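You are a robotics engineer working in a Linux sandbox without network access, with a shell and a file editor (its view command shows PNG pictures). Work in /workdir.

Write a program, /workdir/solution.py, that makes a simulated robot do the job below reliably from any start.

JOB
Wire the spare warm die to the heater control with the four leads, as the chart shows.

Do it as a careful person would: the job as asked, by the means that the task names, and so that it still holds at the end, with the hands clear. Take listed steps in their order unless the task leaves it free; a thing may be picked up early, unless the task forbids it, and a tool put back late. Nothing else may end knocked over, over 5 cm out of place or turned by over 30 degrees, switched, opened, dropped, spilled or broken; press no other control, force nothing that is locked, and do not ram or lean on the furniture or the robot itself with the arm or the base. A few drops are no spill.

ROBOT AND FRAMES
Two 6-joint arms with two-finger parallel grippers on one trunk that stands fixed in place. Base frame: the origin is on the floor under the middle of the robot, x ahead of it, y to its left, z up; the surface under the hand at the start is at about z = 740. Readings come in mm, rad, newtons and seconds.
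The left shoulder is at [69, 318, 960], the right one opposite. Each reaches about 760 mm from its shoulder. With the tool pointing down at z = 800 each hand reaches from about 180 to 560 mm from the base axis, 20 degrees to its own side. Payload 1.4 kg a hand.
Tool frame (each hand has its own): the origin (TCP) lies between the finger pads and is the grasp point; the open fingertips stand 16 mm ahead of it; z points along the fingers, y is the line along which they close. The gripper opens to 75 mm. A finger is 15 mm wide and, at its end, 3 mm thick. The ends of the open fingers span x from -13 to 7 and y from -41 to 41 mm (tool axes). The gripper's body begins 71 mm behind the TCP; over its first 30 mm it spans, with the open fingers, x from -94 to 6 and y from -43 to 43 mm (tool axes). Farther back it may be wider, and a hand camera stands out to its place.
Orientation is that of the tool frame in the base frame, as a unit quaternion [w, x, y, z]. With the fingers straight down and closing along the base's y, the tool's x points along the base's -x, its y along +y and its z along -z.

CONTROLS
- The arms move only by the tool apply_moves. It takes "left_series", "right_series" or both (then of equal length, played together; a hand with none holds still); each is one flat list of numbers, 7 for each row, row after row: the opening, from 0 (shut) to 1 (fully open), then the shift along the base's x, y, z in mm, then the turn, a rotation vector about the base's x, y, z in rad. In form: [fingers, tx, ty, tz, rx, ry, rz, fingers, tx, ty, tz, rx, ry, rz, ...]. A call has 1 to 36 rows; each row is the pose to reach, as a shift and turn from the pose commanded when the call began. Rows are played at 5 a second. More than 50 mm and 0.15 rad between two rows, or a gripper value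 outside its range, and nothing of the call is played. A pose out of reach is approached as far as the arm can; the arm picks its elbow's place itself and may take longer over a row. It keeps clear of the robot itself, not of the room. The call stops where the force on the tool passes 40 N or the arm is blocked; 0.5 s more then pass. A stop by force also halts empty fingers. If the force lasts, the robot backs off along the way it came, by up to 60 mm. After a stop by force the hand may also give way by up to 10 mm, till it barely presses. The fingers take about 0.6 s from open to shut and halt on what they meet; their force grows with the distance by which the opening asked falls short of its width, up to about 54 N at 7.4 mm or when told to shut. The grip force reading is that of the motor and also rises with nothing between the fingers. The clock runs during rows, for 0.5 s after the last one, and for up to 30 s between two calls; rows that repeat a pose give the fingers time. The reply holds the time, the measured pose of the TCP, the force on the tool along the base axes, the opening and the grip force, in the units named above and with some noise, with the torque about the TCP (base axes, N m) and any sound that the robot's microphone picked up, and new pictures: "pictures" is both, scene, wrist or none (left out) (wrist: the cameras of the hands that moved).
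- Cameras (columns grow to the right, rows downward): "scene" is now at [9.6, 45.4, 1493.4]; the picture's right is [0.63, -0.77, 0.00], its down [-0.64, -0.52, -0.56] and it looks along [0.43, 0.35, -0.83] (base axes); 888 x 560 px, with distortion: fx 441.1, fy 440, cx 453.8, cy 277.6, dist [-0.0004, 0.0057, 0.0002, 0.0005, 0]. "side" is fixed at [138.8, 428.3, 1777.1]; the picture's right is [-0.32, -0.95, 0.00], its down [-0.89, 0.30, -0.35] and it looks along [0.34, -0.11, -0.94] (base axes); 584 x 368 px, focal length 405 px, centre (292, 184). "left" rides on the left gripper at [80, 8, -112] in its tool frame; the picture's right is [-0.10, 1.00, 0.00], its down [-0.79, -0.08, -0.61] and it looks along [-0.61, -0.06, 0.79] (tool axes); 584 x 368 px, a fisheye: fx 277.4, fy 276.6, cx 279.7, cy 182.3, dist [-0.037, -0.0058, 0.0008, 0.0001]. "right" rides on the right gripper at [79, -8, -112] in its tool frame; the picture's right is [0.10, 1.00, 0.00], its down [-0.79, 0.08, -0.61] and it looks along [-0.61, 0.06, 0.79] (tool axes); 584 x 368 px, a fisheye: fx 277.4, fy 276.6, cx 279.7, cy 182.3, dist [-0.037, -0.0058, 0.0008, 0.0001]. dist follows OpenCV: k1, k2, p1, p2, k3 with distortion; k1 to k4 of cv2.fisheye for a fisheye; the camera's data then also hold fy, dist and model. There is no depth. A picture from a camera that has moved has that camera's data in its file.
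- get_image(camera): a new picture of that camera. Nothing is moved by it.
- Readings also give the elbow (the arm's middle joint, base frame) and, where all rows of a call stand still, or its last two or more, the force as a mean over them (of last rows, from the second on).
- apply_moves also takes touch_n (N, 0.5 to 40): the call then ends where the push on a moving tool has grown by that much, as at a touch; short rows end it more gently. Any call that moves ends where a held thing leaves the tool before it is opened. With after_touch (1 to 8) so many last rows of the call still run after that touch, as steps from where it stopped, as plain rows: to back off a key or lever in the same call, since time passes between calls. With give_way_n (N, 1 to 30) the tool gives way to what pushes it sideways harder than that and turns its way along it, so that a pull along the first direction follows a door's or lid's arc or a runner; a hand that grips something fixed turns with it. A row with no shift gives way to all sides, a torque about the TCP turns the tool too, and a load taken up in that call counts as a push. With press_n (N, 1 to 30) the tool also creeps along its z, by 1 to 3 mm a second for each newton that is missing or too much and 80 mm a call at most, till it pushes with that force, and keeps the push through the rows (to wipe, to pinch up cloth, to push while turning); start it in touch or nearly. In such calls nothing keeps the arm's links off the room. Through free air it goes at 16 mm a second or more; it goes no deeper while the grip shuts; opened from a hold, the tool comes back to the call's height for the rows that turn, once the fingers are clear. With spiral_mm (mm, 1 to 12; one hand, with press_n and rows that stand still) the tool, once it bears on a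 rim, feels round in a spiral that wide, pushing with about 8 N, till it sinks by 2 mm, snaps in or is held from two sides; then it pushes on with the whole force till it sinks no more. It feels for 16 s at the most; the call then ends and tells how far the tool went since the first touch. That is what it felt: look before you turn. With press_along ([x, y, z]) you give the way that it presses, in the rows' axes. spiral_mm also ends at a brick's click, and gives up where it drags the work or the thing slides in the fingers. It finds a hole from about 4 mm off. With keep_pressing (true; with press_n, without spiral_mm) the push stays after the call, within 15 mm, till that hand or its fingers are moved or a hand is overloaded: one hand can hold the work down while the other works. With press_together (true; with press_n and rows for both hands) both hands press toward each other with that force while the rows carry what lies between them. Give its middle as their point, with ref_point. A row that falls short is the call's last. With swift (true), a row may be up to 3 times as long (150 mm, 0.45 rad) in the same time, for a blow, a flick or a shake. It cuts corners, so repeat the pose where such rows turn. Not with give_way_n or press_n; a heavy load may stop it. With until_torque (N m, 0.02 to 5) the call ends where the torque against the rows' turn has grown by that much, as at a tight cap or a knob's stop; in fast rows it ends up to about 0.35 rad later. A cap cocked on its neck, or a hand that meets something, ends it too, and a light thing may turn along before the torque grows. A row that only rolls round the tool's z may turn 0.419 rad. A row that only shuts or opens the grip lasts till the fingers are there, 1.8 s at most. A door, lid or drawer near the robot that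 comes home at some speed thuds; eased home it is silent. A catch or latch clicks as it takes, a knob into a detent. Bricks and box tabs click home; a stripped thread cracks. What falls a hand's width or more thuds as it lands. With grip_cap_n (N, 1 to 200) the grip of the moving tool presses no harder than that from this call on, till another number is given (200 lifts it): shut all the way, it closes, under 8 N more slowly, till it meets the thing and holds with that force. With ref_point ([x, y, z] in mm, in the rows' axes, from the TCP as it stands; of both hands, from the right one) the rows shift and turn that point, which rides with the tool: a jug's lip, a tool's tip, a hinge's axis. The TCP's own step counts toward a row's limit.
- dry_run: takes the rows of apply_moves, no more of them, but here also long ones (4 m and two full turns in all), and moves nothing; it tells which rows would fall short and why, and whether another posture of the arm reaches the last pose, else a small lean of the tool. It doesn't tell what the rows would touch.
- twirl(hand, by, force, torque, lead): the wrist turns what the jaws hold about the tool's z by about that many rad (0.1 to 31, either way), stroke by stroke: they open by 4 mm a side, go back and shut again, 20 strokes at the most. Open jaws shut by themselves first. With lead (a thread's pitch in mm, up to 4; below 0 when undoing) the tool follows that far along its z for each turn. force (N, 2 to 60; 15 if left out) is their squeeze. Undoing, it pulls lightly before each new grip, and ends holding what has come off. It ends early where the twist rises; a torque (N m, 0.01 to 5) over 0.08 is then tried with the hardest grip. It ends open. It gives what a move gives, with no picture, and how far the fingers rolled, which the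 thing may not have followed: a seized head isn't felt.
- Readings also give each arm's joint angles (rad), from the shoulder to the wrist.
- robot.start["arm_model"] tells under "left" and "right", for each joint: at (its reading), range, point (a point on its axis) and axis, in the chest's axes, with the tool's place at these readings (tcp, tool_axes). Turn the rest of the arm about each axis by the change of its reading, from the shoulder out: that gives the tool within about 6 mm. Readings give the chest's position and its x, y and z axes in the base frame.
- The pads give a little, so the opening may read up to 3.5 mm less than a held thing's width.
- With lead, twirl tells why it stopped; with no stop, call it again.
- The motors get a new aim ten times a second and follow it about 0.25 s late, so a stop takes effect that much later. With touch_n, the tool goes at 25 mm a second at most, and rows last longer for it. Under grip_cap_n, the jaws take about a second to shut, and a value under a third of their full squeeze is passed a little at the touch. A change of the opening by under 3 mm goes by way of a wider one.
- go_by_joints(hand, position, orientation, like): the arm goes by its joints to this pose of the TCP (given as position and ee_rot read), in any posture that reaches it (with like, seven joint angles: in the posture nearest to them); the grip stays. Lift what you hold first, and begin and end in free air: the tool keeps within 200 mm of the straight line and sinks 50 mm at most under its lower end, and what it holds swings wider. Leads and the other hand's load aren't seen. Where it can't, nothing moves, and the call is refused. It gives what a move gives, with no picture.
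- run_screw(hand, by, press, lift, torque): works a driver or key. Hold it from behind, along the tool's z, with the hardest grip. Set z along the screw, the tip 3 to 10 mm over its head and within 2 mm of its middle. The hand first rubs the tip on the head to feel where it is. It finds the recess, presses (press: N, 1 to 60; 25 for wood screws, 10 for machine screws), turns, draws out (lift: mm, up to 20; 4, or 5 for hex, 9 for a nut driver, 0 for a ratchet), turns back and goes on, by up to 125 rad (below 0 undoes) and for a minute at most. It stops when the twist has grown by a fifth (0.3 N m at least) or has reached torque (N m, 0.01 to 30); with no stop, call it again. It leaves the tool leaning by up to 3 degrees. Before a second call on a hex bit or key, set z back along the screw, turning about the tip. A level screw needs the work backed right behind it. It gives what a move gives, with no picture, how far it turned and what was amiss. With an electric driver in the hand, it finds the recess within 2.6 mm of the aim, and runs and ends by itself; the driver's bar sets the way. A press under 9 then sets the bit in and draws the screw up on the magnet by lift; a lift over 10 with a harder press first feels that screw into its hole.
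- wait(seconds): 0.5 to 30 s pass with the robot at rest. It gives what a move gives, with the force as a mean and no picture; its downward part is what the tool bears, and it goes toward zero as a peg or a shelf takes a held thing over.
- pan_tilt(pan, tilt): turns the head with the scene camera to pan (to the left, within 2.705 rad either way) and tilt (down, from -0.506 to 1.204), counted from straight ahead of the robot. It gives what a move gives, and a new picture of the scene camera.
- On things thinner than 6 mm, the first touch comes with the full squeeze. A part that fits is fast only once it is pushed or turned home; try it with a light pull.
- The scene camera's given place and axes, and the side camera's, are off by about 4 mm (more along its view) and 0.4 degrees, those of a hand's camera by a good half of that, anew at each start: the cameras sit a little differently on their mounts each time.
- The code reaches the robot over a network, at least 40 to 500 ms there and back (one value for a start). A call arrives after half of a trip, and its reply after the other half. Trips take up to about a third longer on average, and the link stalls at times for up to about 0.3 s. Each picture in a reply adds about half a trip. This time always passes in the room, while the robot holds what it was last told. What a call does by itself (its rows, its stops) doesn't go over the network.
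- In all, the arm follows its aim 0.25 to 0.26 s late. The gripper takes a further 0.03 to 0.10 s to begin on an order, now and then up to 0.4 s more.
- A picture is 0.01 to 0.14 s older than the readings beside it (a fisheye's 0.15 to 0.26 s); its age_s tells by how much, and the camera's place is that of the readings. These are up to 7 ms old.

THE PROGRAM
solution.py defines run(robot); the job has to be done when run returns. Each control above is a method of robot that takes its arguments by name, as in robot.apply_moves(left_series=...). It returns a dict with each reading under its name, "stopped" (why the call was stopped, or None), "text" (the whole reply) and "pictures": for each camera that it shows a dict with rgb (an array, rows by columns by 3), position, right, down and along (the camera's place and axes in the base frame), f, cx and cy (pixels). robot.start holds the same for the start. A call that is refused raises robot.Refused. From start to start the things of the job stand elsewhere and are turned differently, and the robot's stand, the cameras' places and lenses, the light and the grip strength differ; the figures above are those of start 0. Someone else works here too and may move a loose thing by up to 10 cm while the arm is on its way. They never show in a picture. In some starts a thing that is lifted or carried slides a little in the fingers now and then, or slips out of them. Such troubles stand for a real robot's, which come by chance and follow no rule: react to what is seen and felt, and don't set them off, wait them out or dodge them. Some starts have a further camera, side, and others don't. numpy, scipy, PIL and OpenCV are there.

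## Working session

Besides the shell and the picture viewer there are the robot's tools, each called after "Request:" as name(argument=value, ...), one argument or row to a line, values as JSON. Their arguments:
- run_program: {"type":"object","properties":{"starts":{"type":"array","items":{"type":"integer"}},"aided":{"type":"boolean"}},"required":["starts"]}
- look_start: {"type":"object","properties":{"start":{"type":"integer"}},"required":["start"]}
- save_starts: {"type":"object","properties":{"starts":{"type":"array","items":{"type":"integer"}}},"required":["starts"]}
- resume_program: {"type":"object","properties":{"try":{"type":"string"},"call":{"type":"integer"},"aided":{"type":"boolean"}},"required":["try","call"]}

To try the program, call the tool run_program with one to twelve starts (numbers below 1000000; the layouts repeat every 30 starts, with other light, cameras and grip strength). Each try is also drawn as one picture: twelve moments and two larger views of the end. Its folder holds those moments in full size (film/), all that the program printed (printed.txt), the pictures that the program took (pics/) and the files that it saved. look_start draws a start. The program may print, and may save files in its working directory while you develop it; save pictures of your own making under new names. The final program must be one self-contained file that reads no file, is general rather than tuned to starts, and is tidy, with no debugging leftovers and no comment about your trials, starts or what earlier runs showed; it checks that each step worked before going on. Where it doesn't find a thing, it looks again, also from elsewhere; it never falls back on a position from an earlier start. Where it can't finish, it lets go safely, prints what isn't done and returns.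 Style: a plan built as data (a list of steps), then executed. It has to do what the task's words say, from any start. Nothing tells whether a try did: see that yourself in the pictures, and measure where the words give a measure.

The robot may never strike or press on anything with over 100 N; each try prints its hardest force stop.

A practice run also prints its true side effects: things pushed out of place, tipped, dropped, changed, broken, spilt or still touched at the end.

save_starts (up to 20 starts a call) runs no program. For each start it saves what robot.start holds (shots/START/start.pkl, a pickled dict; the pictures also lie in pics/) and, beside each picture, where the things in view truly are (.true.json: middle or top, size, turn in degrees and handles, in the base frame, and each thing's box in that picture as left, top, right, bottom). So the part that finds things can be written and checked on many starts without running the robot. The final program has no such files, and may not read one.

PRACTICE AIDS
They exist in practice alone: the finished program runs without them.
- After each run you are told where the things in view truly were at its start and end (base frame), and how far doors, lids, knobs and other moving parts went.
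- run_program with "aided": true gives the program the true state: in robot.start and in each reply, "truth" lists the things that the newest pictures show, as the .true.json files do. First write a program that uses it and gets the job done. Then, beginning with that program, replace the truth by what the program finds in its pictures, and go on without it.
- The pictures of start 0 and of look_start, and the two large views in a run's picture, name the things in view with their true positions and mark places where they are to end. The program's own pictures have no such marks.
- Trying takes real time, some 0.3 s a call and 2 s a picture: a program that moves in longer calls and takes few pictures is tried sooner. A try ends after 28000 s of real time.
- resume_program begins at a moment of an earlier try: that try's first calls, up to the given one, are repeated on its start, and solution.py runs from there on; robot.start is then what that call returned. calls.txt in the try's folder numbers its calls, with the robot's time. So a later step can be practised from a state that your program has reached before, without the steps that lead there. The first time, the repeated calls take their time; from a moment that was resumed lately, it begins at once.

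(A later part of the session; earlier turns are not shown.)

```bash
cd /workdir; cat src/d_survey.py
```

```text
# ---------------------------------------------------------------- the view from above

def bench_map(view, image, height, centre, half_size, scale, yaw=0.0):
    """image straightened onto a level plane, up being along yaw; and the place of each pixel."""
    right, up = grid(*half_size, scale)
    points = carry(flat_pose(*centre[:2], BENCH + height, yaw), np.stack([up, -right, 0 * up], axis=-1))
    return sample(image, view.project(points)), points


def top_looks(scale):
    """The looks of the two box tops: each with its middle in the rig's frame."""
    right, up = grid(BOX_SIZE[1] / 2 - 3, BOX_SIZE[0] / 2 - 3, scale)
    depth = up + BOX_SIZE[0] / 2
    for side, height in BOX_HEIGHTS.items():
        middle = side * BOX_MIDDLE
        look = sum(ink(name, right - middle + y, depth - 16) for name, y in SOCKETS.items() if side * y > 0)
        if side > 0:
            look = -look - (0.5 + 0.5 * np.cos(right * 2 * np.pi / 10.05)) * (np.abs(right) < 73) * (np.abs(depth - 61) < 22)
        else:
            look = look + 0.25 * (np.abs(right) < 60) * (depth > 32)
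        yield np.array([BOX_SIZE[0] / 2, middle, height]), blur(look.astype(np.float32), 1.2 * scale)


def find_rig(view, near):
    """The rig's frame from the looks of the box tops, and how well they match."""
    scale, half = 0.5, np.array([350.0, 350.0])
    looks = list(top_looks(scale))

    def search(centre, half, yaws):
        best = 0.0, pose(centre)
        for yaw in yaws:
            total = 0
            for (middle, look), weight in zip(looks, (0.6, 0.4)):
                margin = np.array(look.shape[::-1]) // 2 / scale
                image, _ = bench_map(view, view.grey, middle[2], centre + about(Z, yaw) @ middle, half + margin, scale, yaw)
                total = total + weight * likeness(image, look, 8)
            value, offset = peak(total)
            if value > best[0] and offset is not None:
                best = value, flat_pose(*(centre + about(Z, yaw) @ (X * offset[1] - Y * offset[0]) / scale)[:2], BENCH, yaw)
        return best

    value, rig = search(near, half, np.angle(spot(near)) + np.arange(-81, 82, 3) * DEG)
    value, rig = search(rig[:3, 3], half / 25, yaw_of(rig) + np.arange(-3, 3.1, 0.5) * DEG)
    return rig, value


def box_distance(points, boxes):
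    """The distance of each point from the nearest of some boxes (low corner, high corner); negative inside."""
    boxes = np.asarray(boxes, float)
    beyond = np.maximum(boxes[:, 0] - points[..., None, :], points[..., None, :] - boxes[:, 1])
    return (np.linalg.norm(np.maximum(beyond, 0), axis=-1) + np.minimum(beyond.max(axis=-1), 0)).min(axis=-1)


def plug_boxes(sockets):
    """Boxes round the plugs in these sockets."""
    return [((-45, SOCKETS[name] - 9, SOCKET_HEIGHT - 10), (0, SOCKETS[name] + 9, SOCKET_HEIGHT + 9)) for name in sockets]


def hidden(view, rig, points, boxes):
    """Which points of the bench lie behind some boxes, as the camera sees it."""
    eye, points = carry(inverse(rig), view.pose[:3, 3]), carry(inverse(rig), points)
    covered = np.zeros(points.shape[:-1], bool)
    for box in np.array(boxes):
        shares = (box[:, None, None] - eye) / (points - eye + 1e-9)
        covered |= shares.min(axis=0).max(axis=-1) < np.minimum(shares.max(axis=0).min(axis=-1), 1)
    return covered


def cable_points(paint, points, scale, spacing):
    """Places along the middle of the cable in a straightened map, and the cable's yaw at each."""
    smooth, radius = blur(paint, 1.5 * scale), round(9 * scale)
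    free = np.pad(np.ones((len(paint) - 2 * radius, paint.shape[1] - 2 * radius), np.uint8), radius)
    rows, cols = np.nonzero(smooth > 0.3)
    disc = np.hypot(*grid(radius, radius, 1)) <= radius
    found = []
    for index in np.argsort(-smooth[rows, cols]):
        row, col = rows[index], cols[index]
        if free[row, col]:
            cv2.circle(free, (int(col), int(row)), round(spacing * scale), 0, -1)
            window = np.s_[row - radius:row + radius + 1, col - radius:col + radius + 1]
            near, weights = points[window][disc][:, :2], paint[window][disc] ** 2 + 1e-6
            spreads, axes = np.linalg.eigh(np.cov(near.T, aweights=weights))
            if spreads[0] < 0.4 * spreads[1]:
                across = axes[:, 0] @ (np.average(near, axis=0, weights=weights) - points[row, col, :2])
                found.append((*(points[row, col, :2] + across * axes[:, 0]), np.arctan2(axes[1, 1], axes[0, 1])))
    return np.reshape(found, (-1, 3))


class Lead:
    """What a picture shows of a lead on the bench: its loose plugs, and (x, y, yaw) along its cable."""

    def __init__(self, view, colour, paint, points, scale, loose_ends):
        thick = blur(paint, 5 * scale)
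        tops = np.argwhere((thick > 0.55) & (thick == cv2.dilate(thick, np.ones((round(30 * scale),) * 2))))
        found = [search_plug(view, colour, np.r_[points[row, col, :2], BENCH + BODY[2]], 7.5, np.arange(0, 360, 15) * DEG) for row, col in tops[:12]]
        self.plugs = []
        for plug, score in sorted(found, key=lambda item: -item[1]):
            if score > 0.65 and len(self.plugs) < loose_ends and all(np.linalg.norm(plug[:2, 3] - other[:2, 3]) > 20 for other in self.plugs):
                self.plugs.append(plug)
        self.cable = cable_points(paint, points, scale, 9)
        for plug in self.plugs:
            self.cable = self.cable[np.linalg.norm(self.cable[:, :2] - plug[:2, 3], axis=1) > 24]
        self.spots = spot(self.cable)
        parts = [(self.spots, CABLE_RADIUS)]
        for plug in self.plugs:
            for first, last, radius in ((-BODY[0] - BOOT, -BODY[0], 4), (-8, 8, BODY[1]), (BODY[0], BODY[0] + PIN[colour] - 3, 3)):
                parts.append((spot(carry(plug, np.outer(np.linspace(first, last, 4), X))), radius))
        self.outline = np.concatenate([places for places, _ in parts])
        self.radii = np.concatenate([np.full(len(places), radius) for places, radius in parts])

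    def trace(self, origin):
        """For each point of the cable, the places that lead from it to origin."""
        places = np.r_[self.spots, origin]
        hops = places[:, None] - places
        askew = np.abs(np.sin(np.angle(hops) - np.r_[self.cable[:, 2], 0]))
        askew[:, -1] = 0
        _, before = dijkstra(np.abs(hops) * (1 + np.abs(hops) / 15 + askew + askew.T) + 1e-6, indices=len(places) - 1, return_predecessors=True)
        paths = []
        for index in range(len(self.spots)):
            path = [index]
            while before[path[-1]] >= 0:
                path.append(before[path[-1]])
            paths.append(places[path])
        return paths


def socket_pose(rig, socket, gap=0.0, roll=0.0):
    """The pose of a plug in line with a socket, its body this far from the front."""
    return rig @ pose((-gap - BODY[0], SOCKETS[socket], SOCKET_HEIGHT), about(X, roll))


def find_gap(view, rig, socket, colour):
    """How far the body of a plug in this socket stands from the front; None if there is no such plug."""
    plug, score = search_plug(view, colour, socket_pose(rig, socket, 10)[:3, 3], 15, [yaw_of(rig)])
    ahead, aside, _ = carry(inverse(socket_pose(rig, socket)), plug[:3, 3])
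    debug("gap", socket, round(-ahead, 1), round(aside, 1), round(score, 2))  #D
    return -ahead if score > 0.5 and abs(aside) < 7 and -ahead < PIN[colour] else None


def find_leads(view, rig, filled):
    """The leads on the bench, given the sockets that each of them fills."""
    scale, leads = 0.5, {}
    area = carry(rig, (-40, 0, 0)), (585, 265), scale, yaw_of(rig)
    _, points = bench_map(view, view.grey, 4, *area)
    seen = ~hidden(view, rig, points, RIG_BOXES[:3] + [CHART_BOX])
    for colour, sockets in filled.items():
        paint = bench_map(view, view.paint(colour), 4, *area)[0] * seen * ~hidden(view, rig, points, plug_boxes(sockets))
        leads[colour] = Lead(view, colour, paint, points, scale, 2 - len(sockets))
    return leads
```

```bash
cd /workdir; cat src/g_cell.py
```

```text
# ---------------------------------------------------------------- planning

ROBOT_BOXES = [((-200, -415, 700), (152, 415, 868)), ((15, 255, 850), (105, 345, 1080)), ((15, -345, 850), (105, -255, 1080))]
# The hand's pitch, and how far a plug's middle lies ahead of the TCP, so that the hand stays above the boxes while the plug goes home.
HOLDS = [(37 * DEG, 10.0), (30 * DEG, 16.0)]
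PLUG_OPENING, CABLE_OPENING = 25.0, 15.0
STIFF_LENGTH = 85.0  # so much of a lead follows the fingers like a rod
NO_LOAD = np.zeros((0, 3))
Approach = collections.namedtuple("Approach", "hold roll standoff")  # to a socket; the roll is about the plug's pin


def held_pose(hold):
    """A plug that is held in this way, in the tool's frame."""
    return inverse(tool_pose((-hold[1], 0, 12), 0, hold[0]))


def lying(place, yaw, radius):
    return flat_pose(place.real, place.imag, BENCH + radius, yaw)


class Grip:
    """A way to take a plug, or the cable, from the bench.

    The hand leans along the target's x, or against it, and is rolled about that line. It may stand askew: the fingers square a plug up.
    """

    def __init__(self, colour, target, on_plug=True, hold=HOLDS[0], roll=0.0, skew=0.0, backward=False):
        self.colour, self.target, self.on_plug, self.hold, self.roll, self.backward = colour, target, on_plug, hold, roll, backward
        self.opening, self.radius = (PLUG_OPENING + 22 * abs(skew), BODY[2]) if on_plug else (CABLE_OPENING, CABLE_RADIUS)
        self.skin = hand_points(round(self.opening))
        self.effort = 1.2 * abs(roll) + 6 * roll ** 2 * (not on_plug) + 0.4 * abs(skew) + 1.2 * skew ** 2
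        self.yaw = skew + np.pi * backward
        tool, up = tool_pose(-hold[1] * X, 0, hold[0], roll), about(X, roll) @ Z
        lowest = carry(tool, self.skin[:4])[:, 2].min()
        self.offset = flat_pose(0, 0, 0, self.yaw) @ shifted(tool, -up * (self.radius + lowest) / up[2])

    def tool(self, lift=0.0):
        """The hand's pose with the fingertips this far above the bench."""
        return shifted(self.target @ self.offset, Z * lift)

    def moved(self, place, yaw):
        """The same hold, upright, with the target at another place on the bench."""
        return Grip(self.colour, lying(place, yaw, self.radius), self.on_plug, self.hold, backward=self.backward)


def plugging_grips(colour, target, hold):
    """The grips from which a plug can go straight into a socket."""
    return [Grip(colour, target, True, hold, roll * DEG, skew * DEG) for roll in (0, -12, 12, -23, 23) for skew in (0, -12, 12, -24, 24, -35, 35)]


def moving_grips(colour, target, on_plug, backward):
    """The grips by which a plug or the cable can be laid elsewhere."""
    rolls, skews = ((0, -12, 12, -23, 23), (0, -25, 25)) if on_plug else ((0, -8, 8, -15, 15, -23, 23), (0,))
    return [Grip(colour, target, on_plug, (pitch * DEG, (0.27 if on_plug else 0.2) * pitch), roll * DEG, skew * DEG, backward)
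            for pitch in (15, 0, 35) for roll in rolls for skew in skews]


def length_of(path):
    return np.abs(np.diff(path)).sum()


def swing(path, places, turns):
    """Where the far end of a stiff piece of lead gets to, and its heading, when the near end is taken to places and turned."""
    return places + (path[-1] - path[0]) * np.exp(1j * turns), np.angle(path[-1] - path[-2]) + turns


def drag(path, places):
    """The same for a long piece, which can only be pulled."""
    run = np.r_[0, np.cumsum(np.abs(np.diff(path)))]
    nodes = np.interp(np.linspace(0, run[-1], int(run[-1] / 50) + 2), run, path)
    points = np.tile(nodes[:, None], len(places))
    for share in np.linspace(0, 1, 13)[1:]:
        points[0] = nodes[0] + share * (places - nodes[0])
        for k, link in enumerate(np.abs(np.diff(nodes))):
            way = points[k + 1] - points[k]
            points[k + 1] = points[k] + way * link / np.maximum(np.abs(way), link)
    return points[-1], np.angle(points[-1] - points[-2])


class Planner:
    """What is known of the bench, and the choice of grips and routes."""

    FIELD = np.arange(-400, 301, 20.0), np.arange(-640, 641, 32.0), np.arange(0, 360, 15) * DEG  # plug poses in the rig's frame

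    def __init__(self, arm, rig, wiring):
        self.arm, self.rig, self.wiring = arm, rig, wiring
        self.leads, self.approaches, self.seated, self.tried = {}, {}, set(), []
        self.daring = np.inf  # how much hindrance is put up with

    def local(self, places):
        return (places - spot(self.rig[:3, 3])) * np.exp(-1j * yaw_of(self.rig))

    def rig_clearance(self, tool, points):
        """The least distance of points of the tool from the rig, its plugs and the chart."""
        return box_distance(carry(inverse(self.rig) @ tool, points), RIG_BOXES + [CHART_BOX] + plug_boxes(self.seated)).min(axis=-1)

    def body_clearance(self, tool, points):
        """The same for the robot's body: as the robot reckons it, and in truth."""
        return np.minimum(box_distance(carry(self.arm.order(tool), points), ROBOT_BOXES),
                          box_distance(carry(tool, points) - self.arm.errors[6:9], ROBOT_BOXES) + 12).min(axis=-1)

    def clearance(self, tool, points):
        return np.minimum(self.rig_clearance(tool, points), self.body_clearance(tool, points) + 3)

    def room(self, tool):
        return joint_room(self.arm.read_joints(tool))

    # ------------------------------------------------------------ routes

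    def route(self, goal, points, height):
        """A way from the hand's pose up, across and down to goal: safe, low, and allowed by the robot's own body."""
        arm, options = self.arm, []
        for lift, back in itertools.product((0, 30, 70, 120, 180), (0, 35)):
            first, last = (shifted(end, Z * max(0, BENCH + height + lift - end[2, 3])) for end in (arm.tool, goal))
            last = shifted(last, -back * self.rig[:3, 0])
            swept = arm.sweep(first, last)
            for route in (pose(np.linspace(first[:3, 3], last[:3, 3], len(swept)), swept[:, :3, :3]), swept):
                lacks = (14 - self.rig_clearance(route, points), 0.3 * (2 - self.body_clearance(route, points)),
                         BENCH + height - 20 - route[:, 2, 3], 300 * (0.04 - self.room(route)))
                options.append((sum(max(0, lack[1:].max()) for lack in lacks) + lift / 15 + back / 20, route))
        options.sort(key=lambda option: option[0])
        debug("route risk", round(options[0][0], 1)) if options[0][0] > 6 else 0  #D
        allowed = (route for risk, route in options[:6] if risk < options[0][0] + 12 and arm.can_follow(route))
        return np.r_[next(allowed, options[0][1]), [goal]]

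    def looking_poses(self, count):
        """Easy poses, as unlike each other as may be, from which the hand's camera sees the sockets."""
        stands = np.array(list(itertools.product((-120, -80, -170), (-60, 20, -140, 100, -220), (120, 80), (0, 35, -35, 70, -70), (35, 15), (0, 20, -20))))
        tools = tool_pose(stands[:, :3], *stands[:, 3:].T * DEG)
        rays = np.array([(0, y, SOCKET_HEIGHT) for y in SOCKETS.values()]) - carry(tools, [CAMERA_PLACE])
        ranges = np.linalg.norm(rays, axis=-1)
        seen = (rays @ tools[:, :3, :3] @ CAMERA_AXIS > 0.75 * ranges) & (rays[..., 0] > 0.55 * ranges) & (ranges < 330)
        tools = self.rig @ tools[seen.sum(axis=1) >= 3]
        tools = tools[(self.room(tools) > 0.15) & (self.clearance(tools, hand_points(20)) > 30)]
        joints, chosen = self.arm.joints(tools) * (1.5, 1.5, 1.5, 1, 1, 0.5), [0]
        while len(chosen) < min(count, len(tools)):
            chosen.append(np.linalg.norm(joints[:, None] - joints[chosen], axis=2).min(axis=1).argmax())
        return tools[chosen[:1] + sorted(chosen[1:], key=lambda index: joints[index, 0] - 3 * joints[index, 5])]

    def best_approach(self, colour, socket):
        """The way of holding a plug that leaves the hand most room, from before the socket to home."""
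        options, points = [], hand_points(14)
        for hold, roll, spare in itertools.product(HOLDS, np.arange(-35, 36, 5) * DEG, (12, 8)):
            far, home = (socket_pose(self.rig, socket, gap, roll) @ inverse(held_pose(hold)) for gap in (PIN[colour] + spare, 0))
            cost = (abs(roll) + 0.4 * (hold != HOLDS[0]) + (12 - spare) / 20 + max(0, 0.3 - min(self.room(far), self.room(home))) * 6
                    + max(0, 12 - self.body_clearance(far, points)) / 9)
            options.append((cost, Approach(hold, roll, PIN[colour] + spare)))
        debug("approach", socket, round(min(options)[0], 2), round(min(options)[1].hold[1]), round(min(options)[1].roll / DEG), min(options)[1].standoff)  #D
        return min(options)[1]

    # ------------------------------------------------------------ grips

    def strain(self, grip):
        """What speaks against a grip at each of its targets: zero where it is easy, infinite where it cannot be done."""
        tools = grip.tool().reshape(-1, 4, 4)
        room, free = self.room(tools), np.zeros(len(tools))
        within = room > 0.08
        if within.any():
            room[within] = np.minimum(room[within], self.room(shifted(tools[within], 45 * Z)))
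            free[within] = self.clearance(tools[within], grip.skin)
        return np.where((room > 0.08) & (free > 8), grip.effort + ramp(room, 0.25, 0.08) / 2 + ramp(free, 20, 8), np.inf)

    def hindrance(self, grip, with_pin=False):
        """What speaks against a grip because other cable lies where the fingers come down, or on the pin; and earlier tries there."""
        place, least = spot(grip.target[:3, 3]), 50.0
        for colour, lead in self.leads.items():
            near = (lead.outline - place) * np.exp(-1j * yaw_of(grip.target))
            foreign = (colour != grip.colour) | (np.abs(near.imag) > 7 + 0.5 * np.abs(near.real))
            zones = [(near * np.exp(-1j * grip.yaw), 13, grip.opening / 2 + 3)]
            zones += [(near - BODY[0] - PIN[grip.colour] / 2, PIN[grip.colour] / 2 + 3, 3)] * with_pin
            for places, length, width in zones:
                gaps = np.maximum(np.abs(places.real) - length, np.abs(places.imag) - width) - lead.radii
                least = gaps[foreign].min(initial=least)
        tries = sum(colour == grip.colour and on_plug == grip.on_plug and abs(before - place) < 15 for colour, on_plug, before in self.tried)
        hindrance = np.interp(least, (-8, -2, 0, 6), (5, 2.5, 0.8, 0)) + 1.2 * tries
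        return hindrance if hindrance < self.daring else np.inf

    def plug_move(self, colour):
        """The best grip from which a loose plug can go straight into a socket, and that socket; None if there is none."""
        lead, best = self.leads[colour], (2.2, None)
        for plug in lead.plugs:
            to_left = (self.local(spot(plug[:3, 3])) - self.local(lead.outline.mean())).imag
            socket = max(set(self.wiring[colour]) - self.seated, key=lambda name: SOCKETS[name] * to_left)
            for grip in plugging_grips(colour, plug, self.approaches[socket].hold):
                cost = self.strain(grip)[0] + self.hindrance(grip, True)
                if cost < best[0]:
                    best = cost, (grip, socket)
                    grip.info = round(cost, 2), round(self.hindrance(grip, True), 2)  #D
        return best[1]

    # ------------------------------------------------------------ laying a lead elsewhere

    def work_left(self):
        """For each pose of a plug on the bench, about how many moves it needs before it can be plugged in."""
        x, y, yaw = np.meshgrid(*self.FIELD, indexing="ij")
        open_bench = (x > BENCH_EDGE + 30) & (x < -60) & (np.abs(y) < 450)
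        plugs, work = self.rig @ flat_pose(x[open_bench], y[open_bench], BODY[2], yaw[open_bench]), np.full(x.shape, np.inf)
        direct = [self.strain(grip) for grip in plugging_grips(None, plugs, HOLDS[0]) if abs(grip.roll) < 15 * DEG]
        movable = [self.strain(grip) for backward in (False, True) for grip in moving_grips(None, plugs, True, backward) if grip.effort < 0.3]
        work[open_bench] = np.minimum(0.6 * np.min(direct, axis=0), 1.2 + 0.4 * np.min(movable, axis=0))
        way = ndimage.distance_transform_edt(np.tile(work > 0.5, 3), sampling=(20, 32, 15))
        return np.tile(np.minimum(work, 2) + 0.4 * (wrap(yaw) / np.pi) ** 2, 3) + way / 200

    def outlooks(self):
        """The same where the plug's pose is foreseen well, and where only roughly."""
        return [ndimage.gaussian_filter(self.work_left, spread, mode="nearest") for spread in ((0.6, 0.4, 1), (1.4, 0.9, 3))]

    def outlook(self, colour, places, yaws, doubt=0.0):
        """What speaks against a plug coming to lie at these poses; with full doubt they are only roughly foreseen."""
        (xs, ys, turns), local = self.FIELD, self.local(places)
        cells = [(local.real - xs[0]) / 20, (local.imag - ys[0]) / 32, len(turns) * (1 + (yaws - yaw_of(self.rig)) / (2 * np.pi) % 1)]
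        sure, rough = (ndimage.map_coordinates(field, cells, order=1, mode="nearest") for field in self.outlooks)
        others = np.concatenate([lead.outline for name, lead in self.leads.items() if name != colour] + [[np.inf]])
        crowded = np.mean([ramp(np.abs((places + ahead * np.exp(1j * yaws))[:, None] - others).min(axis=1), 42, 14) for ahead in (-5, 20)], axis=0)
        return (1 - doubt) * (sure + 0.8 * crowded) + doubt * (rough + 0.4 * crowded + 0.25)

    def anchors(self, colour):
        """Where the cable leaves the seated plugs of a lead."""
        return [spot(carry(socket_pose(self.rig, name), -X * (BODY[0] + BOOT))) for name in self.wiring[colour] if name in self.seated]

    def destinations(self, colour, slack, turns):
        """Places in front of the boxes to which a point of a lead can be taken, slack being its way to a seated end; each with each turn."""
        places = spot(carry(self.rig, [(x, y, 0) for x in range(-250, -60, 20) for y in range(-420, 421, 30)]))
        for anchor in self.anchors(colour):
            places = places[np.abs(places - anchor) < slack]
        return (axis.ravel() for axis in np.meshgrid(places, turns))

    def plug_rest(self, grip, held_at):
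        """A grip that lays a held plug down where it is easy to take again."""
        places, turns = self.destinations(grip.colour, CABLE_LENGTH - 80, np.arange(-90, 91, 15) * DEG)
        yaws = yaw_of(held_at) + turns
        best = np.argmin(self.outlook(grip.colour, places, yaws) + np.abs(places - spot(held_at[:3, 3])) / 500 + np.abs(turns) / 4
                         + self.strain(grip.moved(places, yaws)))
        return grip.moved(places[best], yaws[best])

    def loose_ends(self, colour):
        """For each loose end, the path to its plug from each point of the cable. The place of an unseen plug is guessed."""
        lead, ends = self.leads[colour], []
        boots = [spot(carry(plug, -X * (BODY[0] + BOOT))) for plug in lead.plugs]
        for plug, boot in zip(lead.plugs, boots):
            ends.append([np.r_[path, spot(plug[:3, 3])] for path in lead.trace(boot)])
        known = boots + self.anchors(colour)
        while len(known) < 2 and len(lead.spots) > 1:
            origin = known[0] if known else max(lead.trace(lead.spots[0]), key=length_of)[0]
            longest = max(lead.trace(origin), key=lambda path: length_of(path) * (np.abs(np.diff(path[:-1])).max(initial=0) < 90))
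            way = longest[0] - longest[min(3, len(longest) - 1)]
            missing = np.clip(CABLE_LENGTH - length_of(longest), 0, CABLE_LENGTH if boots or self.anchors(colour) else 60)
            beyond = longest[0] + (missing + BOOT + BODY[0]) * np.exp(1j * np.angle(way))
            ends.append([np.r_[path, beyond] for path in lead.trace(longest[0] + 0.1 * way)])
            known.append(longest[0])
        return ends

    def holds(self, colour):
        """The grips by which a lead may be moved, the best first: each with its cost and its paths to the loose ends."""
        lead, ends, found = self.leads[colour], self.loose_ends(colour), []
        if not len(lead.spots) or not ends:
            return found
        on_cable = [(lying(place, along, CABLE_RADIUS), paths) for place, along, paths in zip(lead.spots, lead.cable[:, 2], zip(*ends))
                    if min(map(length_of, paths)) > BOOT + BODY[0] + 14 and all(abs(place - anchor) > 110 for anchor in self.anchors(colour))]
        on_plugs = []
        for own, plug in enumerate(lead.plugs):
            place, nearest = spot(plug[:3, 3]), np.argmin([length_of(path) for path in ends[own]])
            on_plugs.append((plug, [spot(carry(plug, [0 * X, X])) if end == own else np.r_[place, paths[nearest]] for end, paths in enumerate(ends)]))
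        for (on_plug, targets), backward in itertools.product(((False, on_cable), (True, on_plugs)), (False, True)):
            if targets:
                styles = moving_grips(colour, np.array([target for target, _ in targets]), on_plug, backward)
                costs = np.array([self.strain(grip) + abs(grip.hold[0] - 15 * DEG) / 3 for grip in styles])
                for (target, paths), cost, style in zip(targets, costs.min(axis=0), costs.argmin(axis=0)):
                    grip = copy.copy(styles[style])
                    grip.target, path = target, min(paths, key=length_of)
                    doubt = length_of(path) / 400 + np.abs(np.diff(path[:-1])).max(initial=9) / 100
                    found.append((cost + self.hindrance(grip) + doubt, grip, paths))
        return sorted((item for item in found if item[0] < np.inf), key=lambda item: item[0])

    def best_move(self, grip, paths):
        """Where to take a gripped lead so that its plugs come to lie well: the cost, and the grip there."""
        start, nearest = spot(grip.target[:3, 3]), min(map(length_of, paths))
        turns = np.arange(-120, 121, 15) * DEG if nearest < STIFF_LENGTH else np.arange(-45, 46, 15) * DEG
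        places, turns = self.destinations(grip.colour, CABLE_LENGTH + BOOT + BODY[0] - nearest - 45, turns)
        if not len(places):
            return np.inf, None
        there = grip.moved(places, yaw_of(grip.target) + turns)
        change = self.arm.read_joints(there.tool()) - self.arm.read_joints(grip.tool())
        line = self.local(np.linspace(start, places, 20))
        costs = (self.strain(there) / 2 + np.abs(places - start) / 400 + np.abs(turns) / 5
                 + 3 * ((line.real > 0) & (np.abs(line.imag) < 255))[2:].any(axis=0))
        costs[(np.abs(change[:, 0] - change[:, 5] - turns) > np.pi / 2) | (np.abs(places - start) < 25) & (np.abs(turns) < 25 * DEG)] = np.inf
        places, turns, costs = (values[costs < np.inf] for values in (places, turns, costs))
        if not len(places):
            return np.inf, None
        expected = []  #D
        for path in paths:
            limp = length_of(path) > STIFF_LENGTH
            ends, headings = drag(path, places) if limp else swing(path, places, 0.85 * turns)
            pushed = limp * np.maximum(((places - start) * np.exp(-1j * np.angle(path[-1] - start))).real, 0)
            doubt = ramp(np.abs(ends - path[-1]), 0, 25) if limp else length_of(path) / 200
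            costs += 2 * self.outlook(grip.colour, ends, headings, doubt) + 1.5 * pushed / length_of(path)
            if length_of(path) < 220:
                costs += 2 * ramp(self.local(swing(path, places, turns)[0]).real, BENCH_EDGE + 45, BENCH_EDGE)
            expected.append((length_of(path), ends, headings))  #D
        best = costs.argmin()
        there = grip.moved(places[best], yaw_of(grip.target) + turns[best])
        there.expected = [(ends[best], headings[best]) for _, ends, headings in sorted(expected, key=lambda item: item[0])]  #D
        return costs[best], there

    def relay(self, colour):
        """The grips, before and after, that best bring the loose ends of a lead to hand; None if there are none."""
        best, taken = (np.inf, None), []
        for cost, grip, paths in self.holds(colour):
            place, yaw = spot(grip.target[:3, 3]), yaw_of(grip.target) + grip.yaw
            if len(taken) < 20 and all(abs(place - other) > 25 or abs(wrap(yaw - heading)) > 2 for other, heading in taken):
                taken.append((place, yaw))
                more, there = self.best_move(grip, paths)
                if cost + more < best[0]:
                    best = cost + more, (grip, there)
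                    grip.info = round(cost, 2), round(more, 2), [round(length_of(path)) for path in paths]  #D
        return best[1]

    def next_move(self, colour):
        """A grip on a plug and its socket, or some grip and where to take it; None if nothing can be done."""
        ends = [paths[0][-1] for paths in self.loose_ends(colour) if paths]
        buried = len(ends) > 1 and self.local(np.array(ends)).real.max() > 40
        return buried and self.relay(colour) or self.plug_move(colour) or self.relay(colour)
```

```bash
cd /workdir; cat src/h_skills.py src/i_run.py
```

```text
# ---------------------------------------------------------------- the work

# Poses in the rig's frame from which the hand looks for a lead: x, y, z, then yaw, pitch and roll in degrees.
SEARCH_STANDS = [(-150, 0, 200, 90, 0, 0), (-150, 0, 200, -90, 0, 0), (-130, 250, 200, 70, 0, 0), (-130, -200, 200, -70, 0, 0),
                 (20, 0, 220, 90, 0, 0), (20, 0, 220, -90, 0, 0)]
HEAD_TURNS = [(0, 0.95), (0.1, 1.1), (-0.25, 0.9), (0.3, 0.85), (-0.1, 0.7)]  # pan away from the boxes, and tilt
PIN_OFFSETS = [(0, 0), (0, 2.5), (0, -2.5), (2.5, 0), (-2.5, 0)]  # aside and up, for one try after another
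HOME_GAP = 5.0
DARINGS = (1.6, 1.6, 3.2, 9, 9)  # for one round through the leads after another
MOST_MOVES = 60


class Job:
    """The robot's skills. Each checks its result and raises Setback if it did not work."""

    def __init__(self, robot):
        self.robot = robot
        self.arms = [Arm(robot, side) for side in ("left", "right")]
        self.arm = self.rig = self.wiring = self.plan = self.holding = None
        self.unsure, self.fresh = set(), False

    # ------------------------------------------------------------ moving

    @staticmethod
    def rest_pose(arm):
        return arm.tool_at(np.array([1.8 * np.sign(arm.shoulder[1]), 0.2, 1.45, 1.35, 0, 0]))

    def stand(self, x, y, z, *angles):
        """A looking pose; None if the hand cannot stand there."""
        tool = self.rig @ tool_pose((x, y, z), *np.multiply(angles, DEG))
        return tool if self.plan.room(tool) > 0.1 and self.plan.clearance(tool, hand_points(20)) > 30 else None

    def travel(self, goal, load=NO_LOAD, height=95.0, opening=None, look=False, tolerance=15.0):
        arm, self.fresh = self.arm, False
        route = self.plan.route(goal, np.r_[hand_points(round(max(arm.width, opening or 0))), load], height)
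        reply = arm.play(arm.order(route), opening, look=look)
        if not reply["stopped"] and np.linalg.norm(arm.tool[:3, 3] - goal[:3, 3]) > tolerance / 2:
            debug("   off", arm.tool[:3, 3] - goal[:3, 3])  #D
            reply = arm.play([arm.order(goal)], look=look)
        if reply["stopped"] or np.linalg.norm(arm.tool[:3, 3] - goal[:3, 3]) > tolerance:
            raise Setback("the arm did not get where it was sent")
        return reply

    def clear_view(self):
        for arm in self.arms:
            raised = shifted(arm.tool, Z * max(0, BENCH + 250 - arm.tool[2, 3]))
            if arm.play(arm.order(arm.sweep(raised, self.rest_pose(arm))), opening=20)["stopped"]:
                raise Setback(f"the {arm.side} arm was stopped on its way aside")

    def park(self):
        if np.linalg.norm(self.arm.tool[:3, 3] - self.rest_pose(self.arm)[:3, 3]) > 50:
            self.travel(self.rest_pose(self.arm), height=130, tolerance=50)

    # ------------------------------------------------------------ looking

    def head_view(self, pan, tilt):
        return View(self.robot.pan_tilt(pan=float(pan), tilt=float(tilt))["pictures"]["scene"])

    def bench_view(self, pan=0.0, tilt=0.95):
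        return self.head_view(np.angle(spot(carry(self.rig, -60 * X))) + pan, tilt)

    def find_boxes(self):
        for pan, tilt in [(0.5, 0.95), (0, 0.95), (-0.5, 0.95), (0.9, 1.05), (0.3, 0.7)]:
            self.rig, match = find_rig(self.head_view(pan, tilt), 550 * np.array([np.cos(pan), np.sin(pan), 0]))
            if match > 0.5:
                debug("rig", self.rig[:2, 3], yaw_of(self.rig) / DEG, match)  #D
                self.arm = self.arms[int(self.rig[1, 3] < 0)]
                return
        raise Setback("the heater control and the die holder were not found")

    def read_wiring(self):
        for pan, tilt in HEAD_TURNS:
            self.wiring = read_chart(self.bench_view(pan, tilt))
            if self.wiring:
                debug("chart", pan, tilt, self.wiring)  #D
                self.plan = Planner(self.arm, self.rig, self.wiring)
                return
        raise Setback("the chart could not be read")

    def calibrate(self):
        """Look at the fronts from several poses to learn the arm's errors."""
        arm = self.arm
        for tool in self.plan.looking_poses(11):
            view = arm.view(self.travel(tool, height=110, look=True))
            known = len(arm.sightings) > 2
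            match = match_fronts(view, self.rig, arm.tool[:3, 3], (6, 2 * DEG) if known else (15, 4 * DEG), 16 if known else 36)
            debug("  calib", _local(self, tool), match and (len(match[1]), round(np.abs(view.project(match[1]) - match[2]).mean(), 1)))  #D
            if match:
                arm.learn(view, *match[1:])
        debug("errors", arm.errors[:6] / DEG, arm.errors[6:12], arm.errors[12:] / DEG)  #D
        if len(arm.sightings) < 4:
            raise Setback("the hand's camera did not find the sockets")
        self.plan.approaches = {socket: self.plan.best_approach(colour, socket) for colour in self.wiring for socket in self.wiring[colour]}

    def sight_fronts(self, reply):
        """The hand's picture, and the rig's frame as it shows there."""
        view = self.arm.view(reply)
        match = match_fronts(view, self.rig, self.arm.tool[:3, 3], (3, 0.15 * DEG), 10)
        debug("NOFRONTS") if not match else 0  #D
        return view, view.pose @ inverse(match[0]) @ self.rig if match else self.rig

    def see_leads(self, view):
        self.plan.leads = find_leads(view, self.rig, {colour: self.filled(colour) for colour in self.wiring})

    def survey(self, pan=0.0, tilt=0.95):
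        """Find the leads, and note the sockets that do not look as they should."""
        self.park()
        view = self.bench_view(pan, tilt)
        self.see_leads(view)
        self.fresh = True
        SPY.note("survey", (self.rig, self.arm.errors, set(self.plan.seated), list(self.plan.tried), self.wiring))  #D
        debug("survey", {colour: (len(lead.plugs), len(lead.cable)) for colour, lead in self.plan.leads.items()})  #D
        for colour, sockets in self.wiring.items():
            for socket in self.plan.seated.intersection(sockets):
                gap = find_gap(view, self.rig, socket, colour)
                if gap is None or gap > HOME_GAP + 2:
                    self.unsure.add(socket)

    def search(self, colour):
        """Look for a lead from other places, until something can be done with it."""
        for pan, tilt in HEAD_TURNS[1:3]:
            self.survey(pan, tilt)
            move = self.plan.next_move(colour)
            if move:
                return move
        for stand in SEARCH_STANDS:
            tool = self.stand(*stand)
            if tool is not None:
                self.see_leads(self.arm.view(self.travel(tool, look=True)))
                move = self.plan.next_move(colour)
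                if move:
                    return move
        return None

    def find_target(self, view, grip, reach):
        """Move the grip's target to where this picture shows it."""
        place, yaw, found = grip.target[:3, 3], yaw_of(grip.target), None
        if grip.on_plug:
            plug, score = search_plug(view, grip.colour, place, reach, yaw + np.arange(-30, 31, 10) * DEG)
            plug, share = fit_plug(view, grip.colour, plug, np.r_[6, 3, 3, 1.5 * DEG, 1.5 * DEG, 6 * DEG])
            debug("     plug seen", plug[:3, 3] - place, round(wrap(yaw_of(plug) - yaw) / DEG), round(score, 2), round(share, 2))  #D
            if score > 0.55 and share > 0.4:
                found = flat_pose(*plug[:3, 3], yaw_of(plug))
        else:
            paint, points = bench_map(view, view.paint(grip.colour), CABLE_RADIUS, place, (reach + 12, reach + 12), 1, yaw)
            cable = cable_points(paint, points, 1, 3)
            if len(cable):
                x, y, along = cable[np.abs(spot(cable) - spot(place)).argmin()]
                debug("     cable seen", np.r_[x, y] - place[:2], round(wrap(2 * (along - yaw)) / 2 / DEG))  #D
                if np.cos(2 * (along - yaw)) > 0:
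                    found = flat_pose(x, y, place[2], yaw + wrap(2 * (along - yaw)) / 2)
        if found is None:
            raise Setback(f"the {grip.colour} lead is not where it was")
        grip.target = found
        if self.plan.clearance(grip.tool(), grip.skin) < 3 or self.plan.room(grip.tool()) < 0.03:
            raise Setback(f"there is no room for the hand at the {grip.colour} lead")

    # ------------------------------------------------------------ picking up and laying down

    def shut(self, grip, look=False):
        arm = self.arm
        self.holding = grip
        reply = arm.play([arm.aim], opening=0, hold=4, touching=True, look=look)
        debug("     shut", arm.width)  #D
        self.check_hold()
        return reply

    def check_hold(self):
        low, high = (11.5, 15.5 + 12 * abs(self.holding.roll)) if self.holding.on_plug else (1.2, 5.5)
        if not low < self.arm.width < high:
            raise Setback(f"the {self.holding.colour} lead is not properly in the fingers")

    def release(self, way):
        """Open the fingers and draw them away."""
        arm = self.arm
        arm.play([arm.aim], opening=max(PLUG_OPENING if self.holding.on_plug else CABLE_OPENING, arm.width + 8), hold=2, touching=True)
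        self.holding = None
        return arm.play([arm.order(shifted(arm.tool, way))], step=15)

    def take(self, grip, look=False):
        """Close the fingers on the grip's target. Gives the last reply."""
        arm = self.arm
        self.find_target(arm.view(self.travel(grip.tool(45), opening=grip.opening, look=True)), grip, 20)
        self.find_target(arm.view(arm.play([arm.order(grip.tool(lift)) for lift in (35, 19)], step=15, look=True)), grip, 8)
        arm.play([arm.order(grip.tool(17 if grip.on_plug else 9))], step=15)
        arm.play([arm.order(grip.tool(3)), arm.order(grip.tool(), -Z * (2.5 + 6 * abs(grip.roll)))], step=8, touching=True)
        debug("     down", grip.target[:3, :3].T @ (arm.loaded_tool[:3, 3] - grip.tool()[:3, 3]))  #D
        return self.shut(grip, look)

    def lay(self, there):
        self.travel(there.tool(12), height=50, tolerance=40)
        self.check_hold()
        self.arm.play([self.arm.order(there.tool(3))], step=8, touching=True)
        self.release(30 * Z)

    def let_go(self):
        """Lay down whatever is in the fingers."""
        grip, arm = self.holding, self.arm
        if grip is None:
            return
        try:
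            if grip.on_plug and not grip.backward and arm.width > 8 and arm.tool[2, 3] > BENCH + 35:
                self.lay(self.plan.plug_rest(grip, arm.tool @ held_pose(grip.hold)))
        except Setback as setback:
            print("Setback:", setback)
        if self.holding:
            low = shifted(arm.tool, Z * min(0, BENCH + 22 - arm.tool[2, 3]))
            if arm.width > 1 and self.plan.clearance(low, grip.skin) > 5:
                arm.play([arm.order(low)], step=15, touching=True)
            self.release(-30 * arm.tool[:3, 2])

    # ------------------------------------------------------------ plugging in

    def refit(self, view, grip, held):
        """The plug's pose in the fingers, changed only if the picture shows that it has slid."""
        colour, guess = grip.colour, self.arm.tool @ held
        seen, share = fit_plug(view, colour, guess, np.r_[4, 1.5, 4, DEG, 6 * DEG, DEG], (8, 5, 3, 2, 1.5))
        moved = np.abs(view.project(carry(seen, CORNERS)) - view.project(carry(guess, CORNERS))).max()
        slide = inverse(guess) @ seen
        debug("     refit", slide[:3, 3], turn_vector(slide) / DEG, round(share, 2), round(moved, 1))  #D
        if share > 0.3 and moved < 2.5:
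            return held
        shift, twist = difference(held @ slide, held_pose(grip.hold))
        if share < 0.5 or np.linalg.norm(shift) > 7 or np.linalg.norm(twist) > 5 * DEG:
            raise Setback(f"the {colour} plug has slid in the fingers")
        return held @ slide

    def push_home(self, colour, home, held):
        """Push the held plug along its pin to the pose home, ever harder where it sticks. Tells whether it is fast."""
        arm, force = self.arm, 0.0

        def gap():
            return -carry(inverse(home) @ arm.loaded_tool @ held, np.zeros(3))[0]

        def push(to_gap, newtons):
            goal = home @ pose(-X * to_gap) @ inverse(held)
            arm.play([arm.order(goal, home[:3, 0] * newtons, held[:3, 3])], step=9, touching=True)
            debug("      push", newtons, carry(inverse(home) @ arm.loaded_tool @ held, np.zeros(3)), true_plug(colour, arm.tool[:3, 3]))  #D
            self.check_hold()

        arm.snapped = False
        for _ in range(40):
            before = gap()
            limit = 22 if before < PIN[colour] - 4 else 16 if before < 15 else 8
            if arm.snapped or force > limit:
                break
            push(max(before - 4, -2), force)
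            force = max(0, force + (3 if before - gap() < 1.5 else -2 if before - gap() > 5 else 0))
        if arm.snapped:
            push(gap() - 3, min(force + 2, 15))
        push(gap() + 2 * arm.snapped, 0)
        if arm.snapped or gap() < HOME_GAP - 2:
            return True
        force = 0.0
        while gap() < PIN[colour] + 6:
            before = gap()
            push(before + 6, -force)
            force = force + 3 if gap() - before < 1.5 else force / 2
            if force > 16:
                self.release(-35 * arm.tool[:3, 2])
                raise Setback(f"the {colour} plug sticks in its socket")
        push(gap() + 3, 0)
        return False

    def plug_in(self, grip, socket):
        """Take a plug from the bench and seat it."""
        arm, colour = self.arm, grip.colour
        hold, roll, standoff = self.plan.approaches[socket]
        view, meant = arm.view(self.take(grip, look=True)), held_pose(hold)
        guess = arm.tool @ pose(carry(inverse(arm.loaded_tool), grip.target[:3, 3]) * (1, 0, 1), meant[:3, :3])
        plug, share = fit_plug(view, colour, guess, np.r_[1.5, 2, 1.5, 0.5 * DEG, 0.7 * DEG, 0.5 * DEG])
        held = inverse(arm.tool) @ plug
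        debug("     held", (inverse(meant) @ held)[:3, 3], round(share, 2), "roll", round(roll / DEG))  #D
        if share < 0.35 or np.linalg.norm(held[:3, 3] - meant[:3, 3]) > 8:
            raise Setback(f"the {colour} plug does not sit well in the fingers")
        load = carry(held, np.outer((-BODY[0] - BOOT, BODY[0], BODY[0] + PIN[colour]), X) - BODY[2] * Z)
        reply = self.travel(socket_pose(self.rig, socket, standoff, roll) @ inverse(held), load, height=75, look=True)
        for offset in PIN_OFFSETS:
            self.check_hold()
            view, rig = self.sight_fronts(reply)
            reply, held = None, self.refit(view, grip, held)
            home = shifted(socket_pose(rig, socket, 0, roll), rig[:3, 1:3] @ offset)
            for gap in ((standoff + PIN[colour] + 4) / 2, PIN[colour] + 4):
                arm.play([arm.order(home @ pose(-X * gap) @ inverse(held))], step=15)
            self.unsure.add(socket)
            fast = self.push_home(colour, home, held)
            self.unsure.discard(socket)
            if fast:
                self.plan.seated.add(socket)
                self.release(-35 * arm.tool[:3, 2])
                return
        raise Setback(f"the {colour} plug did not go into {socket}")

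    def inspect(self, colour, socket):
        """Look at a doubtful socket from near, and push a plug home that is only partly in."""
        arm = self.arm
        was_seated = socket in self.plan.seated
        self.plan.seated.discard(socket)
        hold, roll, _ = self.plan.approaches[socket]
        held = held_pose(hold)

        def hand(rig, gap, back):
            return socket_pose(rig, socket, gap, roll) @ inverse(held) @ pose(-Z * back)

        view, rig = self.sight_fronts(self.travel(hand(self.rig, 5, 50), opening=PLUG_OPENING, look=True))
        gap = find_gap(view, rig, socket, colour)
        if gap is not None and not (was_seated and gap < HOME_GAP):
            for back in (35, 22, 0):
                arm.play([arm.order(hand(rig, max(gap, 0), back))], step=10)
            self.shut(Grip(colour, socket_pose(rig, socket, gap), hold=hold))
            if self.push_home(colour, socket_pose(rig, socket, 0, roll), held):
                self.release(-35 * arm.tool[:3, 2])
            else:
                gap = None
                self.let_go()
        self.unsure.discard(socket)
        if gap is not None:
            self.plan.seated.add(socket)

    def advance(self, colour):
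        """Do the next thing that this lead needs. Tells whether anything could be done."""
        doubtful = sorted(self.unsure.intersection(self.wiring[colour]))
        if doubtful:
            self.inspect(colour, doubtful[0])
            return True
        move = self.plan.next_move(colour) or self.plan.daring == DARINGS[-1] and self.search(colour)
        if not move:
            return False
        grip, goal = move
        describe(self, grip, goal)  #D
        self.plan.tried.append((colour, grip.on_plug, spot(grip.target[:3, 3])))
        if goal in SOCKETS:
            self.plug_in(grip, goal)
        else:
            self.take(grip)
            self.lay(goal)
        return True

    def filled(self, colour):
        return self.plan.seated.intersection(self.wiring[colour]) - self.unsure

    def connect(self, colour, daring):
        """Work on a lead until both its ends are seen to be seated."""
        self.plan.daring = daring
        for attempt in range(8, -1, -1):
            try:
                if not self.fresh:
                    self.survey()
                if len(self.filled(colour)) == 2:
                    return
                if not attempt or len(self.plan.tried) >= MOST_MOVES or not self.advance(colour):
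                    break
            except Setback as setback:
                print("Setback:", setback)
                self.let_go()
                self.fresh = False
        raise Setback("it is put off")


# ---------------------------------------------------------------- the plan

def wiring_steps(job):
    """Both ends of each lead, beginning with the lead that lies nearest to the boxes. Later rounds see to what had to be put off."""

    def nearness(colour):
        places = job.plan.local(job.plan.leads[colour].outline)
        return places.real.mean() if len(places) else np.inf

    return [(f"plug in the {colour} lead", job.connect, (colour, daring))
            for daring in DARINGS for colour in sorted(job.wiring, key=nearness, reverse=True)]


def execute(steps):
    """Do the steps in their order. Gives those that failed."""
    failed = []
    for title, action, arguments in steps:
        try:
            action(*arguments)
        except Setback as setback:
            print(f"Could not {title}: {setback}")
            failed.append(title)
    return failed


def run(robot):
    job = Job(robot)
    preparation = [("move the arms out of the view", job.clear_view, ()), ("find the boxes", job.find_boxes, ()),
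                   ("read the chart", job.read_wiring, ()), ("calibrate the hand", job.calibrate, ()), ("find the leads", job.survey, ())]
    for step in preparation:
        if execute([step]) and execute([step]):
            print("Not done: no lead is plugged in.")
            return
    execute(wiring_steps(job) + [("let go", job.let_go, ()), ("take the hand away", job.park, ())])
    missing = [f"{colour} in {socket}" for colour, sockets in job.wiring.items() for socket in sockets
               if socket not in job.plan.seated - job.unsure]
    print("Not done: " + ", ".join(missing) if missing else "All four leads are plugged in as the chart shows.")
```

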